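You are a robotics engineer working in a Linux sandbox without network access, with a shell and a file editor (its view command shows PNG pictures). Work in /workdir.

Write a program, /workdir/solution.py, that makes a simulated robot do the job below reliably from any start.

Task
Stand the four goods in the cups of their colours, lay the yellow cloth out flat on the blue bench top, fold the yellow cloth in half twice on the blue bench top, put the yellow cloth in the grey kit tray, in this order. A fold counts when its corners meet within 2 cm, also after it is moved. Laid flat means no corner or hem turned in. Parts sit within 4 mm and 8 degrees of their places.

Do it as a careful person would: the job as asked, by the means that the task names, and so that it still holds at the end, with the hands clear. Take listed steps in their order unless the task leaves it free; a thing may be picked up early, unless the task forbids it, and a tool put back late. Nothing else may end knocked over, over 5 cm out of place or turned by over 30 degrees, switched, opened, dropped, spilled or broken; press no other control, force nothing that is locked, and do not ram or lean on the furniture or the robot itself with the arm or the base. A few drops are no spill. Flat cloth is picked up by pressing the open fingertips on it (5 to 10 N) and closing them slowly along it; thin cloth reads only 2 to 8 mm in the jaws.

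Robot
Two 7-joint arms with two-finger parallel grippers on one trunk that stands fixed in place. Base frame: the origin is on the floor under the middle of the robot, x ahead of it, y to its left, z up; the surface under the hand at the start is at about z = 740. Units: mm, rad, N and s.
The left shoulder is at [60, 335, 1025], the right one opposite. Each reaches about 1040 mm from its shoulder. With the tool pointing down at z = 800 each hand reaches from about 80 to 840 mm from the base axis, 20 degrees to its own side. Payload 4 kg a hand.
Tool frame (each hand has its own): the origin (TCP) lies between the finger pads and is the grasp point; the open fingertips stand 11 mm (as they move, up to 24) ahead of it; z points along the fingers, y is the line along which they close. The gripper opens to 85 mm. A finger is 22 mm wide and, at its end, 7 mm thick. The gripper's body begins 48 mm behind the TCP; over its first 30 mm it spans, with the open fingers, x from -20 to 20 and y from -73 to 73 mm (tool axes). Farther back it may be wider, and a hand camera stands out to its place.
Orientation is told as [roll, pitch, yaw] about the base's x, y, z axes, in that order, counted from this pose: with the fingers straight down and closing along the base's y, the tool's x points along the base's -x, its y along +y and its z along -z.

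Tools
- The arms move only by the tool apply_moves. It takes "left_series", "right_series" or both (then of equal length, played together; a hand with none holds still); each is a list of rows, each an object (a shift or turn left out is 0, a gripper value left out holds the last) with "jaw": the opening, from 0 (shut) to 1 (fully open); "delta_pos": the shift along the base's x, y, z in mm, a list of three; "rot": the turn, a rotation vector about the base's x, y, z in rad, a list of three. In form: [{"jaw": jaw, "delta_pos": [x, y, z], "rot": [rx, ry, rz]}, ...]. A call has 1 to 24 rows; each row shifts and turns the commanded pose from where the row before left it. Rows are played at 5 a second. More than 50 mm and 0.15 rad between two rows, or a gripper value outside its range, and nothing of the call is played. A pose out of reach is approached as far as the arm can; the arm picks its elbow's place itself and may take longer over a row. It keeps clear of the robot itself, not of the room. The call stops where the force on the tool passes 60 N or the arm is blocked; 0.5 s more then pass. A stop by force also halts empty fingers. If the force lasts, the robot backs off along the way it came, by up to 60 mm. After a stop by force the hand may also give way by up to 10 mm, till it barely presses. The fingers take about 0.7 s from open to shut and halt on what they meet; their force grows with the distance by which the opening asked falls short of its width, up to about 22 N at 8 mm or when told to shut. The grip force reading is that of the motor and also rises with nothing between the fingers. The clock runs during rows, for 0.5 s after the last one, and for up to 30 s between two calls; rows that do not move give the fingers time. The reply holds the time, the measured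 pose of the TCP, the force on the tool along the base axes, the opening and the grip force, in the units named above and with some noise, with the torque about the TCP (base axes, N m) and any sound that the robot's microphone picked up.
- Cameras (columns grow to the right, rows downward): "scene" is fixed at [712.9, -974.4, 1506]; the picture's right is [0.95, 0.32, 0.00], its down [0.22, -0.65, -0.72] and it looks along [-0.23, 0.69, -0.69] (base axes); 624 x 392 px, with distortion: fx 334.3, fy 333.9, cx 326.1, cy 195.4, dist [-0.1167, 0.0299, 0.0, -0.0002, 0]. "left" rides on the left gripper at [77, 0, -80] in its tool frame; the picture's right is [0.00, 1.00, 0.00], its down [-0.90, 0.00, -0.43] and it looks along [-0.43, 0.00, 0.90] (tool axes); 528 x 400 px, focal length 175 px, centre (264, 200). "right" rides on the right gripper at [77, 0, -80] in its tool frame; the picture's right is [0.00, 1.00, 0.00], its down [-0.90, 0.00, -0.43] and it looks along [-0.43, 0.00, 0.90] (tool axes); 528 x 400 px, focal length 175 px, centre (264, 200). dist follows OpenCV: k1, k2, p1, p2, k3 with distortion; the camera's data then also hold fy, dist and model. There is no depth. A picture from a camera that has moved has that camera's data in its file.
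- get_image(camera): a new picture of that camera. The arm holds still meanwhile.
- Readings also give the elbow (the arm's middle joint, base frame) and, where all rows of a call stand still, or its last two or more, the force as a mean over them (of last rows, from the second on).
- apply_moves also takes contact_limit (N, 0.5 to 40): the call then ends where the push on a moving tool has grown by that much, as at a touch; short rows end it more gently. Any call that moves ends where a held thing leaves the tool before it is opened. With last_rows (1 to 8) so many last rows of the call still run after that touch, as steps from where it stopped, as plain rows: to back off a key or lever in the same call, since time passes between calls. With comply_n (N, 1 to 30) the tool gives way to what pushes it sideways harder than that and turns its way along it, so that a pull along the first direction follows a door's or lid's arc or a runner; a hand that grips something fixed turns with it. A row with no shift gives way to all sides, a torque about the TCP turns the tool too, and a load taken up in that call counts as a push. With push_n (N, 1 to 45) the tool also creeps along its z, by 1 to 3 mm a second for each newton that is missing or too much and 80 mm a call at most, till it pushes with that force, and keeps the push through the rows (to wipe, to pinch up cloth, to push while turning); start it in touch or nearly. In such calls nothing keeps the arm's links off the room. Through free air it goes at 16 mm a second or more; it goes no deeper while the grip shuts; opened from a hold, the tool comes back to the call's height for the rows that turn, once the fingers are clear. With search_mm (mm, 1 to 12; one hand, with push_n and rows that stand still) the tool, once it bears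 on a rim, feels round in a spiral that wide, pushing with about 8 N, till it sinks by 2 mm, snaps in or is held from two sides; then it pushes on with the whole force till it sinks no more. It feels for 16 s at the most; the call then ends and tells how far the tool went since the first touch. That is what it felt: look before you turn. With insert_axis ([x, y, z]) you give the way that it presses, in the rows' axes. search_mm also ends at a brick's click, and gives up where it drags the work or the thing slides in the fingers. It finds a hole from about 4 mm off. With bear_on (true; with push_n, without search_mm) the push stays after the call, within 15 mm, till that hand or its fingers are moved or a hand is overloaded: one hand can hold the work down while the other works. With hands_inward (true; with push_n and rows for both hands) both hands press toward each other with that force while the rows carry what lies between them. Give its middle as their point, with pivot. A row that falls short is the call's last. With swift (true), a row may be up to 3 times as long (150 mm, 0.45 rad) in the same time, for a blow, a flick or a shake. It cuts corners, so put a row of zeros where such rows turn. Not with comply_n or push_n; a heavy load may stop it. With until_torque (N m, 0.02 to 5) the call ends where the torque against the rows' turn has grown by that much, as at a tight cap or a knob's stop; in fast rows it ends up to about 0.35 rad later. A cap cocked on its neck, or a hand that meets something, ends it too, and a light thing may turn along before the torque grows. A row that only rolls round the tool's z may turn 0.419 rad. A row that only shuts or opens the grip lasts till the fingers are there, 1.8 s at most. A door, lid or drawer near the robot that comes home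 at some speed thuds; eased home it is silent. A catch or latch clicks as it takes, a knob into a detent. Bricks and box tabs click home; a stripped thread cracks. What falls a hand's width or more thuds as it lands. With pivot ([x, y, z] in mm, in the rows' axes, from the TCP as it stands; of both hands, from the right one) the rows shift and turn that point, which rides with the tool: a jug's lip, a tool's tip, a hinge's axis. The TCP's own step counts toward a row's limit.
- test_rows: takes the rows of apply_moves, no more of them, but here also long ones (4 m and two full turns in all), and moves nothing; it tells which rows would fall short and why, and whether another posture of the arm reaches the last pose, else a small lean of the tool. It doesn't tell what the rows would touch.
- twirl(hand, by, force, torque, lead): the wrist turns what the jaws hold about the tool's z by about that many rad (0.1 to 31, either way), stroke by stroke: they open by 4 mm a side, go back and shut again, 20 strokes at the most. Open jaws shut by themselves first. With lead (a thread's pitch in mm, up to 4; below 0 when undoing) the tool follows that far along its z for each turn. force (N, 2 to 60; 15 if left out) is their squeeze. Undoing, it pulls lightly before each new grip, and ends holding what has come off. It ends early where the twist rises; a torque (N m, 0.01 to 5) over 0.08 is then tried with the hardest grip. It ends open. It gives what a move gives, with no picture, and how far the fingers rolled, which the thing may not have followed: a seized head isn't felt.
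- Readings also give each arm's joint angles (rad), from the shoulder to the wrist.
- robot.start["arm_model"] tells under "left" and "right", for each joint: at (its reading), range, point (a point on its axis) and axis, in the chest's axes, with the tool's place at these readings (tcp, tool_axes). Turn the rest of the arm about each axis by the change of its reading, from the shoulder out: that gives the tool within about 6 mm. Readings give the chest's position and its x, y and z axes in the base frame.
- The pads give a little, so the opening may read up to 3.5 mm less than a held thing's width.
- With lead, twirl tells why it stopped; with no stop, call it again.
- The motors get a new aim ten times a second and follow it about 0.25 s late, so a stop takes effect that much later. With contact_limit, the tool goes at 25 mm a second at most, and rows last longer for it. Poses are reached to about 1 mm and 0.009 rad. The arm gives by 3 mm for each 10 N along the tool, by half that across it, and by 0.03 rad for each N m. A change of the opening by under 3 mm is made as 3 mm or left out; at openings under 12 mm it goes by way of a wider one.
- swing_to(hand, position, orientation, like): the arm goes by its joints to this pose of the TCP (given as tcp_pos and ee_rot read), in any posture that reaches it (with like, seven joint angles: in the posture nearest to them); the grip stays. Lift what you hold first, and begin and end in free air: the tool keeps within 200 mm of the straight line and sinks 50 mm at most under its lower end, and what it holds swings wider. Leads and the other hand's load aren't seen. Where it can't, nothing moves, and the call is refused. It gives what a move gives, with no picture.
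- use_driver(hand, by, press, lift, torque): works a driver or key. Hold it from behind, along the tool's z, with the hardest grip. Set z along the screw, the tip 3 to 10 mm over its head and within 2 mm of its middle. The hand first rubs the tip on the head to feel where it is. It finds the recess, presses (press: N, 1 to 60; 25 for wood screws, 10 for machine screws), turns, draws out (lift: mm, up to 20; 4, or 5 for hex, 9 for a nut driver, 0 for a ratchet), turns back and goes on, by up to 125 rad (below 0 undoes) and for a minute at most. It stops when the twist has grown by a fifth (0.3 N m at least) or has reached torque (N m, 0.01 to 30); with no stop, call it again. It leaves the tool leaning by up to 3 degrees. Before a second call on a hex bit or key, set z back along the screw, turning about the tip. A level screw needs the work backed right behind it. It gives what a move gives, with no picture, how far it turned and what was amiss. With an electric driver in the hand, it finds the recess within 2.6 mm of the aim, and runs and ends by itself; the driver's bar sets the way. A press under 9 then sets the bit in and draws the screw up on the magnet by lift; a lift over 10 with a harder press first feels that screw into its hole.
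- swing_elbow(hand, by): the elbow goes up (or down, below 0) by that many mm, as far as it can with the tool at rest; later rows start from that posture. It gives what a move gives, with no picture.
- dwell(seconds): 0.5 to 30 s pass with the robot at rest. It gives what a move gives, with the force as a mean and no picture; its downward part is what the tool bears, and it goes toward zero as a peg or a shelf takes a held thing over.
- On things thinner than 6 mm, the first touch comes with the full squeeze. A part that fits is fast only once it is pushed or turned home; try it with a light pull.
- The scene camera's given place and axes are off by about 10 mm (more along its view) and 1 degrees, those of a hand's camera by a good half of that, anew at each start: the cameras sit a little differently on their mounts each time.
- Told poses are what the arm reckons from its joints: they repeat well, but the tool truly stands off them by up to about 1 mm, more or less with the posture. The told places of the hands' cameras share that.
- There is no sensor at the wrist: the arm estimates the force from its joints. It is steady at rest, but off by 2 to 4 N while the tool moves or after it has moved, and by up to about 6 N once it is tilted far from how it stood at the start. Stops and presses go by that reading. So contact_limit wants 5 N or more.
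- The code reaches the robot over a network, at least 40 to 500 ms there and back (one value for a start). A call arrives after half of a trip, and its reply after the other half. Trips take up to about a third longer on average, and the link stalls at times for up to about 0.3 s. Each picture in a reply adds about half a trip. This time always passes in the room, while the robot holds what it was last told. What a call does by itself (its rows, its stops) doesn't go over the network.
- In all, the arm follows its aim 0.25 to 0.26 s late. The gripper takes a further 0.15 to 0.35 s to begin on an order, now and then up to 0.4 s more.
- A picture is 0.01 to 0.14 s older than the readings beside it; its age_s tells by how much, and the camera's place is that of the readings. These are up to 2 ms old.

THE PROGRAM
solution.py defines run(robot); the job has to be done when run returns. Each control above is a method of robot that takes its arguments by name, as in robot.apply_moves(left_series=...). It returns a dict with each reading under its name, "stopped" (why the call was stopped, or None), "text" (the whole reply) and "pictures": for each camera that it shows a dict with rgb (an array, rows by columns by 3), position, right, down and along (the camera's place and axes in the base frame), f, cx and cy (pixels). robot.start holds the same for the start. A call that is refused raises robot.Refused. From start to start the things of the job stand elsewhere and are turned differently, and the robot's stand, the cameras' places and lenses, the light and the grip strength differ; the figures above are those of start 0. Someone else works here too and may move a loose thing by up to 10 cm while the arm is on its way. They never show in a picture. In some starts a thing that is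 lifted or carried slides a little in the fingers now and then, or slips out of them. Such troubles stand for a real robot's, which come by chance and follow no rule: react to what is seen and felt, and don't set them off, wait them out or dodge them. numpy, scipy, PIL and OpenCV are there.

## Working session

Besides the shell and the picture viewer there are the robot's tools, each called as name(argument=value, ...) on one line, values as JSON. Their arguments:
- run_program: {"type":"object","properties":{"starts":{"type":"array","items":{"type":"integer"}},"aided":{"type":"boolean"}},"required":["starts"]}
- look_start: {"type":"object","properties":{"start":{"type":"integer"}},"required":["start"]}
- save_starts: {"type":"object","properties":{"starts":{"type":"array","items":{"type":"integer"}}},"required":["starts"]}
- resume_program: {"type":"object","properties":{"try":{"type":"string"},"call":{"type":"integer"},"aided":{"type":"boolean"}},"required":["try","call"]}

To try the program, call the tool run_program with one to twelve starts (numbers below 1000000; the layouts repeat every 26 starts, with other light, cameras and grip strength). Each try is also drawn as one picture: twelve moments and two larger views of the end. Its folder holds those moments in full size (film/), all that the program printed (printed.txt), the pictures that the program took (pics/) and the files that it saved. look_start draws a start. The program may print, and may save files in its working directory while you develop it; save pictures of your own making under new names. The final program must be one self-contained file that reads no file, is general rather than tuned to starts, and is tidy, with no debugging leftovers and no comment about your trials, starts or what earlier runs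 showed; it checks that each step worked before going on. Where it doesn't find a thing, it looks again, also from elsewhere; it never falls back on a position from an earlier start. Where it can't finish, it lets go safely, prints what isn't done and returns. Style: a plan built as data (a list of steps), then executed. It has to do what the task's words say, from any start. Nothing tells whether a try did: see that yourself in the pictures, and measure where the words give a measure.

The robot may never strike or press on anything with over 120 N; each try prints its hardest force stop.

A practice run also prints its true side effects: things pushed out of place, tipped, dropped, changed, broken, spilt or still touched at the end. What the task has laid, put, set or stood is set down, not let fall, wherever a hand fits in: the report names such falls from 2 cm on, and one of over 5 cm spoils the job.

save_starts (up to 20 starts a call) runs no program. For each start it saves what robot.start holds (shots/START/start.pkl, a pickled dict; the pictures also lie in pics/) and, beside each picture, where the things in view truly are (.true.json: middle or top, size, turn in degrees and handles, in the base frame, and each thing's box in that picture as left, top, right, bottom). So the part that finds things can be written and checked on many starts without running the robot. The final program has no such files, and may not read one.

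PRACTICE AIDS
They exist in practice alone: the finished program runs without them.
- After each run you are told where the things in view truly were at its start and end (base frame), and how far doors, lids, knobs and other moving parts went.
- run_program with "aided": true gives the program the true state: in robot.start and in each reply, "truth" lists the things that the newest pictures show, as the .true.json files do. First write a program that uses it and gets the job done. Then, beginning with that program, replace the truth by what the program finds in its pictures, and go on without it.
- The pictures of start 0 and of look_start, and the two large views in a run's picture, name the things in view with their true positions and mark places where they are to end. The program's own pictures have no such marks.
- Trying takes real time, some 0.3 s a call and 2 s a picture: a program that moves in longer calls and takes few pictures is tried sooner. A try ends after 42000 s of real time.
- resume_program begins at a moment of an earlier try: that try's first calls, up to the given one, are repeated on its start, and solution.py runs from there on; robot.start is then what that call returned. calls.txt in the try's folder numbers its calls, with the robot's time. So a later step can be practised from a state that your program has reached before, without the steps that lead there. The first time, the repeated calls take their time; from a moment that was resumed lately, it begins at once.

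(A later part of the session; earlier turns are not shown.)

View /workdir/view/a.png

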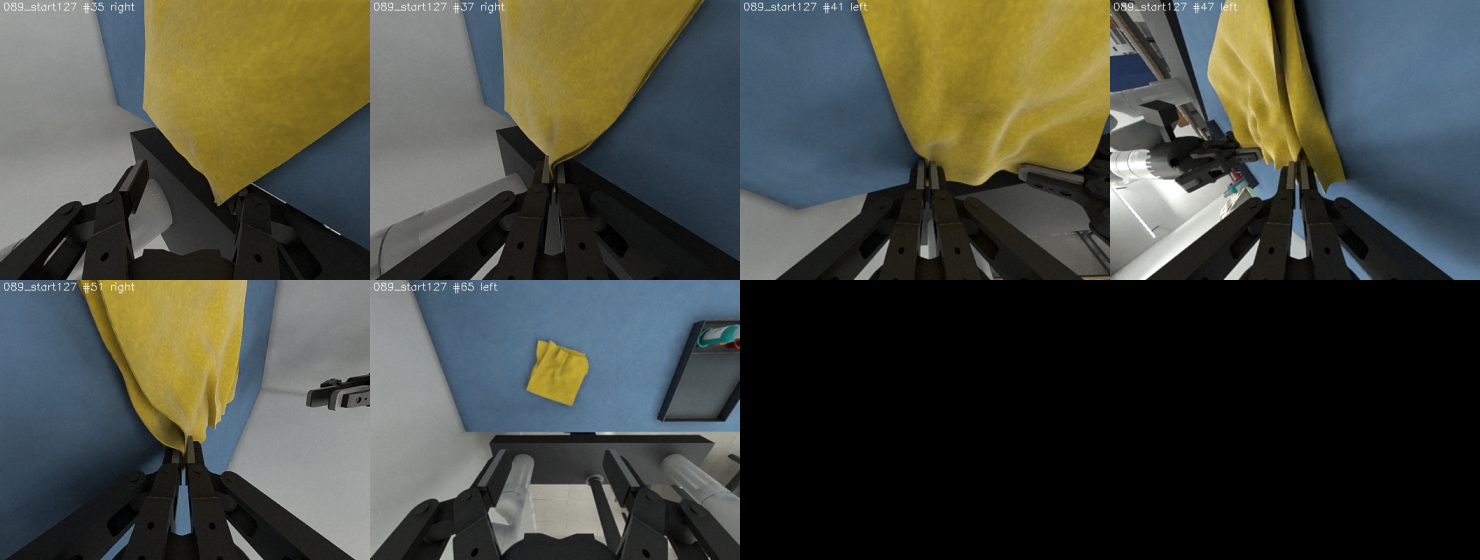

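```bash
cd /workdir && wc -l src/*.py
```

```text
    74 src/10_head.py
   221 src/20_arms.py
   124 src/30_views.py
   186 src/40_scene.py
   168 src/45_goods_seen.py
   203 src/50_job.py
   106 src/60_goods.py
   166 src/62_goods_plan.py
   229 src/64_goods_move.py
   143 src/70_cloth_seen.py
   288 src/72_cloth_hands.py
   157 src/73_smooth.py
   191 src/74_spread.py
   349 src/76_fold.py
    49 src/90_plan.py
  2654 total
```

```bash
cd /workdir && cat src/76_fold.py
```

```text
# ---------------------------------------------------------------- folding the cloth and stowing it

# All layers of the folded cloth are taken by their faces, at a corner that sticks out over the bench's near edge.
OVERHANG = {CLOTH: 21.0, CLOTH / 2: 26.0}    # by the length of the cloth; much farther and the corner droops
FEED = 19.0     # it is slid on by this much once a finger lies under it
SKEW = -0.38    # the cloth is turned by this much, so that its other near corner stays on the bench
SLOPE = 0.9        # the right hand lies this far over, with its fingers pointing left
SLOPING_PLACE = np.array([470.0, -330.0])    # here it can be laid over and set upright without its wrist passing straight
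# The way of the hands in the second fold: share of the distance, height, share of the half turn, slack between them.
ARCH = [(0.03, 22, 0.03, 3), (0.15, 65, 0.2, 8), (0.33, 102, 0.38, 12), (0.5, 115, 0.52, 12),
        (0.68, 102, 0.66, 12), (0.84, 68, 0.82, 8), (0.95, 32, 0.97, 4), (1.0, 14, 1.0, 2)]
# The way of the hand to the tray and into it: distance along the cloth's diagonal, height, roll.
# Hanging cloth curls toward its underside, so it is laid upside down and its flanks fall open.
ASCENT = [(15, 45, 0.3), (70, 130, 0.9), (130, 255, 1.3)]
DESCENT = [(215, 255, 1.3), (210, 205, 1.3), (150, 175, 1.45), (90, 125, 1.85), (40, 70, 2.45), (12, 30, 2.9), (0, 11, np.pi)]


class Sheet(namedtuple("Sheet", "near_open far_open far_crease near_crease")):
    """The corners of folded cloth that lies with its last crease on the left."""

    @classmethod
    def seen(cls, job):
        side, axis = job.crease, -across(job.crease)
        tips = [job.cloth.tips[job.cloth.corner_toward(a * axis + b * side)] for a, b in ((1, -1), (1, 1), (-1, 1))]
        return cls(job.cloth.points[np.argmin(job.cloth.points @ (axis + side))], *tips)

    @classmethod
    def planned(cls, job, y, length):
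        corner, axis = np.array([job.bench.near - OVERHANG[length], y]), along(SKEW)
        return cls(*(corner + a * length * axis + b * CLOTH / 2 * across(axis) for a, b in ((0, 0), (1, 0), (1, 1), (0, 1))))

    @property
    def axis(self):
        return unit(self.far_open + self.far_crease - self.near_open - self.near_crease)

    def fed(self, distance):
        return Sheet(*(np.array(self) - distance * self.axis))

    @property
    def middle(self):
        return np.mean(self, 0)

    def bite(self, bench):
        """Where the tip of the finger under the overhanging corner belongs."""
        x = bench.near - 15
        return np.array([x, self.near_open[1] + (x - self.near_open[0]) * np.tan(heading(self.axis)) + VAR["bite"]])

    def crease_grip(self, outline=None):
        """The grip in which one finger stands on the cloth while the other sweeps the crease up against it, and its pose.
        That finger holds the better the less the hand leans."""
        side, point = across(self.axis), self.near_crease + VAR["inset"] * self.axis
        if outline:
            offsets = outline.points - point
            point = point + side * (offsets[np.abs(offsets @ self.axis) < 11] @ side).max()
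        w = VAR["bitel"] + VAR["gap"]
        grip = Grip(point + (w / 2 - VAR["bitel"]) * side, heading(self.axis) + np.pi, w, -w / 2 * side)
        return grip, reaching("left", at(grip.xy, BENCH_Z + 6), grip.yaw, grip.opening, level=True, closest=VAR["closest"])


def aslant(tip, jaw, yaw=np.pi, way=np.pi / 2, slope=SLOPE):
    """The pose with the fingers sloping down toward a heading, and the tip of the lower finger's pad at tip."""
    rot = tool(yaw, 0.0, slope * along(way))
    return Pose(tip + jaw / 2 * rot[:, 1] * np.sign(rot[2, 1]) - fingertip(jaw) * rot[:, 2], rot, jaw)


def check_folds(outline, length, leeway=0.0):
    """Layers that do not lie on each other make the outline too large or ragged, and crumpled ones too small."""
    excess = np.sort(np.linalg.norm(np.roll(outline.tips, -1, 0) - outline.tips, axis=1)) - np.repeat([CLOTH / 2, length], 2)
    debug("size?", outline.spread, excess, outline.corner_gaps, outline.raggedness)
    if max(excess.max() - 16, -25 - excess.min(), outline.corner_gaps.max() - 17) > leeway:
        raise Spoilt("the folds are uneven")


def plan_first_fold(job):
    """The lift by both ends of the cloth's middle line, or None if the arms cannot make it. The half that comes
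    to lie below has the longer way round the bend at the fingers, and gets an allowance for it."""
    sides = np.roll(job.cloth.frame, -1, 0) - job.cloth.frame
    opening = min(38.0 + 20 * job.missed_folds, 78.0)
    grips = side_grips(job.cloth, int(abs(sides[0, 1]) > abs(sides[1, 1])), 0.5, 12.0, opening)
    hold, lay, comfort = best_hold(job, grips, lambda _: plan_drags(job, CLOTH, (CLOTH - opening) / 2 + 15, [15]))
    hold = Hold({hand: grip._replace(xy=grip.xy + 2 * across(along(hold.heading))) for hand, grip in hold.grips.items()})
    return Lift("fold", hold, lay) if comfort >= 0 else None


def fold_once(job):
    """Lift the cloth so that it hangs in two equal halves, lay it down like that, and check its new size."""
    lift = is_square(job.cloth) and plan_first_fold(job)
    if not lift:
        raise Spoilt("the cloth does not lie ready")
    _, hold, lay = lift
    debug_hold(hold, lay)
    if not pinch(job, hold):
        job.missed_folds += 1
        raise Spoilt("the fingers missed the cloth")
    hold = Hold({hand: grip._replace(xy=job.arms.tip(hand)[:2]) for hand, grip in hold.grips.items()})
    hang_and_lay(job, hold, lay)
    open_hands(job, dict.fromkeys(HANDS, 28 * lay.direction), 50.0)
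    job.go({hand: Pose(job.arms.pos(hand) + at(SIDE[hand] * 50 * along(lay.heading), 50.0)) for hand in HANDS})
    job.cloth_place, job.crease = lay.end - 55 * lay.direction, lay.direction
    look_at_cloth(job, "folded")
    check_folds(job.cloth, CLOTH)


def slide_path(job, grips, goal, angle):
    """The poses of hands that press on the cloth while its middle goes to the goal and it turns by the angle."""
    middle = job.cloth.middle
    return [{hand: reaching(hand, at(middle + share * (goal - middle) + turned(grip.xy - middle, share * angle), BENCH_Z + 7),
                            grip.yaw + share * angle, grip.opening, level=True) for hand, grip in grips.items()}
            for share in np.linspace(0, 1, 2 + int(abs(angle) / 0.27))]


def plan_slide(job, goals, angle):
    """The goal, preferably the first, and the path that suit the arms best. Long cloth buckles if one hand turns it
    or pushes much of it ahead, so it is turned by two hands and slid by its leading part."""
    def comfort(option):
        goal, path = option
        corners = goal + turned(job.cloth.frame - middle, angle)
        limits = [60.0 + 10 * ("left" in path[0]), 3 * clearance(job, [*path[0].values(), *path[-1].values()]),
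                  3 * cloth_room(job, corners + [60, 0]).min() + 80]
        limits += [roll_room(hand, [poses[hand] for poses in path]) for hand in path[0]]
        limits += [2 * arm_gap(poses) for poses in path if len(poses) == 2]
        return min(limits) - 200 * max(slant(pose) for poses in path for pose in poses.values()) - 0.05 * norm(goal - goals[0])

    middle, axis, long = job.cloth.middle, across(job.crease), job.cloth.spread > 0.37
    if long and angle:
        spots = [dict(zip(HANDS, (middle + reach * axis, middle - reach * axis))) for reach in (102, -102)]
    else:
        spots = [{hand: middle + long * 40 * (unit(goals[0] - middle) @ axis) ** 3 * axis} for hand in HANDS]
    holds = [{hand: Grip(xy, heading(job.crease) + flip, 76.0) for (hand, xy), flip in zip(spot.items(), flips)}
             for spot in spots for flips in itertools.product((0, np.pi), repeat=len(spot))]
    return max(((goal, slide_path(job, grips, goal, angle)) for goal in goals for grips in holds), key=comfort)


def press_along(job, path):
    """Press the open fingertips on the cloth just below them, and slide it along the path."""
    push = VAR["slide"] + np.clip(max(job.arms.force(hand)[2] for hand in path[0]), 0, 3)
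    job.go({**dict.fromkeys(path[0], Pose()), "rows": 8}, push_n=push)
    sunk = {hand: (job.arms.tip(hand)[2] - BENCH_Z - 7) * UP for hand in path[0]}
    job.go(*({**{hand: Pose(pose.pos + sunk[hand], pose.rot) for hand, pose in poses.items()}, "step": 15, "rows": 3}
             for poses in path[1:]), {}, push_n=push)
    job.draw_back({hand: Pose(job.arms.pos(hand) + 60 * UP) for hand in path[0]})


def slide_cloth(job, goals, angle):
    """Slide the folded cloth, as it is, to one of the goals, turning it by the angle."""
    job.cloth_place, path = plan_slide(job, goals, angle)
    approach(job, path[0], path[-1])
    press_along(job, path)
    look_at_cloth(job, "turned")
    job.crease = job.cloth.side_point(job.cloth.side_toward(-turned(job.crease, 0.9 * angle)))[1]


def present_corner(job, length, comfort):
    """Slide the cloth until its open corner overhangs the bench's edge, at the place that the function comfort rates best.
    Returns its corners and how far it remains to be fed."""
    goal = max((Sheet.planned(job, y, length) for y in np.arange(0.0, 270, 10)), key=comfort)
    for _ in range(6):
        check_folds(job.cloth, length, 10.0)
        sheet = Sheet.seen(job)
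        angle, shift = wrap(SKEW - heading(sheet.axis)), goal.near_open - sheet.near_open
        debug("present", angle, shift, comfort(goal))
        if abs(angle) > 0.12:
            places = [goal.middle + [x, y] for x in (25, 75, 125) for y in (0, -40)]
            slide_cloth(job, places, np.clip(angle + np.copysign(0.04, angle), -1.9, 1.9))
        elif not -6 < shift[0] < 11 or abs(shift[1]) > 15:
            slide_cloth(job, [job.cloth.middle + shift + 3 * unit(shift)], 0.0)
        else:
            return sheet, FEED - shift[0]
    raise Trouble("the cloth could not be slid to the bench's edge")


def feed_corner(job, sheet, distance):
    """Slide the cloth farther out over the edge with the left hand. Returns its corners; the far ones show how far it went."""
    for _ in range(3):
        spot = sheet.near_open + 100 * sheet.axis + 100 * across(sheet.axis)
        path = [{"left": reaching("left", at(spot - way * sheet.axis, BENCH_Z + 7), heading(sheet.axis) + np.pi, 76.0, level=True)}
                for way in (0, distance + 3)]
        job.go(hovering(path[0]))
        lower_hands(job, path[0])
        press_along(job, path)
        job.go({"left": overhead(sheet.middle, 440)}, {})
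        job.cloth = trace_cloth(job.look("left"))[0] or job.cloth
        seen = Sheet.seen(job)
        way = (sheet.far_open - seen.far_open) @ sheet.axis
        debug("fed", distance, way, seen.near_open - sheet.fed(way).near_open)
        sheet, distance = seen._replace(near_open=sheet.fed(way).near_open), distance - way
        if distance < 6:
            break
    return sheet


def take_corner(job, sheet, feed, thickness):
    """Pass the right hand's lower finger under the overhanging corner from the side, feed the cloth out over it and shut
    the fingers, whose opening tells whether they hold all layers. Returns where the cloth's corners were last."""
    def pose(x, y, z, jaw=66.0):
        return aslant(at(bite + [x, y], BENCH_Z + z), jaw)

    bite = sheet.bite(job.bench)
    job.shift(PARKED)
    high = above(pose(-7, -58, 30))
    job.go(*job.travel("right", high._replace(pos=at(SLOPING_PLACE, high.pos[2]))),
           {"right": Pose(np.maximum(high.pos, [420, -np.inf, 0]))}, {"right": high})
    way = [(-7, -58, 30, 48), (-7, -58, -26, 15), (-7, -3, -26, 12), (-5, -1, -17, 10), (0, 0, VAR["rest"], 10)]
    job.go(*({"right": pose(x, y, z), "step": step} for x, y, z, step in way))
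    debug_look(job, "", "under")
    sheet = feed_corner(job, sheet, feed)
    debug_look(job, "right", "fed")
    job.go(*({"right": pose(0, 0, 3, jaw), "step": 10} for jaw in np.linspace(66.0, 0.0, 6)), {"rows": 4})
    debug_look(job, "right", "taken")
    if not thickness < job.arms.opening("right") < 18:
        leave_corner(job, 3.0)
        raise Trouble("the fingers missed the corner")
    return sheet


def take_crease(job, sheet):
    """Pinch the end of the halved cloth's crease with the left hand."""
    grip, pose = sheet.crease_grip(job.cloth)
    job.go(hovering({"left": pose}))
    for push in VAR["pushes"]:
        lower_hands(job, {"left": pose})
        if gather(job, {"left": grip}, push):
            debug_look(job, "left", "pinched")
            return
    leave_corner(job, 3.0)
    raise Trouble("the fingers missed the crease")


def loosen(job, hand):
    """Open a sloping hand a little, without moving its lower finger. Returns where the hand is then."""
    closing = job.arms.rot(hand)[:, 1]
    here = job.arms.pos(hand) + 7 * closing * np.sign(closing[2])
    job.go({hand: Pose(here, None, job.arms.opening(hand) + 14)}, {"rows": 3})
    return here


def leave_corner(job, rise):
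    """Open the right hand and draw its lower finger out, level or rising by the rise."""
    debug_look(job, "right", "down")
    here, back = loosen(job, "right"), -unit(job.arms.rot("right")[:2, 2])
    job.draw_back({"right": Pose(here + at((30 - 0.4 * rise) * back, rise)), "step": 10})
    job.draw_back({"right": Pose(here + at(35 * back, 90.0))})
    job.go(job.rise("right"))


def arch_legs(job, sheet, starts):
    """The legs on which the hands take the near corners from these places over to the far ones, turning them upside down."""
    side, skew = across(sheet.axis), heading(sheet.axis)
    veer, trips = max(2 * skew, -0.6), {}
    for hand, (near, far) in zip(HANDS, ((sheet.near_crease, sheet.far_crease), (sheet.near_open, sheet.far_open))):
        trips[hand] = (near + far - 2 * starts[hand]) @ unit(far - near) * unit(far - near)
    legs = []
    for share, height, rolled, slack in ARCH:
        slack *= VAR["slack"]
        left, right = (at(starts[hand] + share * trips[hand] - SIDE[hand] * slack / 2 * side, BENCH_Z + height) for hand in HANDS)
        legs.append({"left": reaching("left", left + VAR["leftz"] * UP, skew + (1 + 0.9 * rolled) * np.pi, 0.0, -np.interp(share, (0, 0.33, 0.68, 0.95), (0, 0.45, 0.45, VAR["splay"])) * side),
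                     "right": aslant(right, 0.0, np.pi - rolled * (np.pi - veer), np.pi / 2 + rolled * veer), "step": 20})
    return legs


def corner_comfort(job, sheet):
    """How well the right hand can take the overhanging corner; of good places, those nearer to the tray are better."""
    poses = [aslant(at(sheet.bite(job.bench) + [-12, y], BENCH_Z), 50.0) for y in (-55, 0)]
    room = cloth_room(job, np.array(sheet) + [70, 0]).min()
    return min(15.0, 3 * room, 3 * clearance(job, poses), *(ease("right", pose.pos, pose.rot) for pose in poses)) - 0.02 * sheet.near_open[1]


def arch_comfort(job, sheet):
    """How well the hands can make the second fold; the left one pinches best when it stands upright."""
    grip, pose = sheet.fed(FEED).crease_grip()
    legs = arch_legs(job, sheet.fed(FEED), {"left": grip.xy + grip.draw, "right": sheet.bite(job.bench)})
    limits = [corner_comfort(job, sheet), 3 * clearance(job, [leg[hand] for leg in legs for hand in HANDS])]
    limits += [ease(hand, *leg[hand][:2]) + 30 for leg in legs for hand in HANDS]
    return min(limits) - 60 * slant(pose)


def fold_again(job):
    """Take both near corners, carry them over and lay them on the far ones."""
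    sheet, feed = present_corner(job, CLOTH, lambda sheet: arch_comfort(job, sheet))
    sheet = take_corner(job, sheet, feed, 1.9)
    side = across(sheet.axis)
    take_crease(job, sheet)
    job.go(*arch_legs(job, sheet, {hand: job.arms.tip(hand)[:2] for hand in HANDS}), {})
    if len(holding(job)) < 2:
        raise Spoilt("the cloth slipped out of the fingers")
    debug_look(job, "left", "down")
    here = loosen(job, "left")
    job.draw_back({"left": Pose(here + at(VAR["flop"] * side, VAR["flopz"])), "step": 10})
    job.draw_back({"left": Pose(here + at((10 + VAR["flop"]) * side, 90.0))})
    leave_corner(job, 3.0)
    job.go({"right": Pose(at(SLOPING_PLACE, job.arms.pos("right")[2]))})
    job.cloth_place, job.crease = sheet.middle + CLOTH / 4 * sheet.axis, -sheet.axis
    look_at_cloth(job, "folded")
    check_folds(job.cloth, CLOTH / 2)


def stow_legs(job, sheet, yaw, slope):
    """The legs on which the right hand lifts the folded cloth by its corner, lets it hang with the fingers at a slope,
    and lays it in the tray with its diagonal at the yaw."""
    tip = sheet.bite(job.bench)
    diagonal = unit(sheet.far_crease - tip)
    way = yaw - np.pi / 2 + heading(diagonal)
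    end = job.tray.point(CLOTH_BAY, 0) - norm(sheet.middle - tip) * along(yaw) + 10 * along(way)
    poses = [aslant(at(tip + ahead * diagonal, BENCH_Z + height), 0.0, np.pi - roll, np.pi / 2, np.interp(height, (45, 255), (SLOPE, slope)))
             for ahead, height, roll in ASCENT]
    poses += [aslant(at(end + back * along(yaw), TRAY_FLOOR_Z + height), 0.0, way + np.pi / 2 - roll, way, np.interp(height, (30, 205), (0.6, slope)))
              for back, height, roll in DESCENT]
    return [{"right": pose, "step": 25} for pose in poses]


def plan_stow(job, sheet):
    """Of the legs that the arm can make, those with the steepest slope: it lets the cloth hang most freely."""
    def comfort(legs):
        poses = job.arms.trace(legs)["right"][2::2]
        return min(0.0, roll_room("right", poses), 3 * clearance(job, [leg["right"] for leg in legs[3:]]) + 30,
                   *(ease("right", pose.pos, pose.rot) for pose in poses))

    return max((stow_legs(job, sheet, job.tray.yaw + np.pi / 4 + k * np.pi / 2, slope)
                for slope in (1.1, 0.85, 0.6) for k in (1, 2, 3, 0)), key=comfort)


def carry_to_tray(job):
    """Take the folded cloth by its four corners together, lift it and lay it in the tray's bay."""
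    sheet, feed = present_corner(job, CLOTH / 2, lambda sheet: corner_comfort(job, sheet))
    job.shift(PARKED)
    find_tray(job)
    sheet = take_corner(job, sheet, feed, 3.1)
    job.go({"left": PARKED["left"]})
    legs = plan_stow(job, sheet)
    job.go(*legs[:4], {"rows": 3})
    debug_look(job, "right left", "hanging")
    if "right" not in holding(job):
        raise Spoilt("the cloth slipped out of the fingers")
    job.cloth_place = job.tray.point(CLOTH_BAY, 0)
    job.go(*legs[4:], {})
    leave_corner(job, 28.0)
    job.go({"right": legs[3]["right"]._replace(jaw=None)})


def stow_cloth(job):
    """Put the folded cloth in the tray, and check that all of it lies there, still folded."""
    if job.tray.distance(job.cloth.middle) > 0:
        carry_to_tray(job)
    bay = job.tray.point(CLOTH_BAY, 0)
    outline, _ = trace_cloth(job.look_from("right", viewpoint("right", bay, 930.0, facing("right", bay, 0.5))), TRAY_FLOOR_Z + 5)
    debug_tell(job, "stowed", outline)
    if not outline or job.tray.distance(outline.points).max() > 0:
        raise Spoilt("the cloth is not all in the tray")
    check_folds(outline, CLOTH / 2)
```

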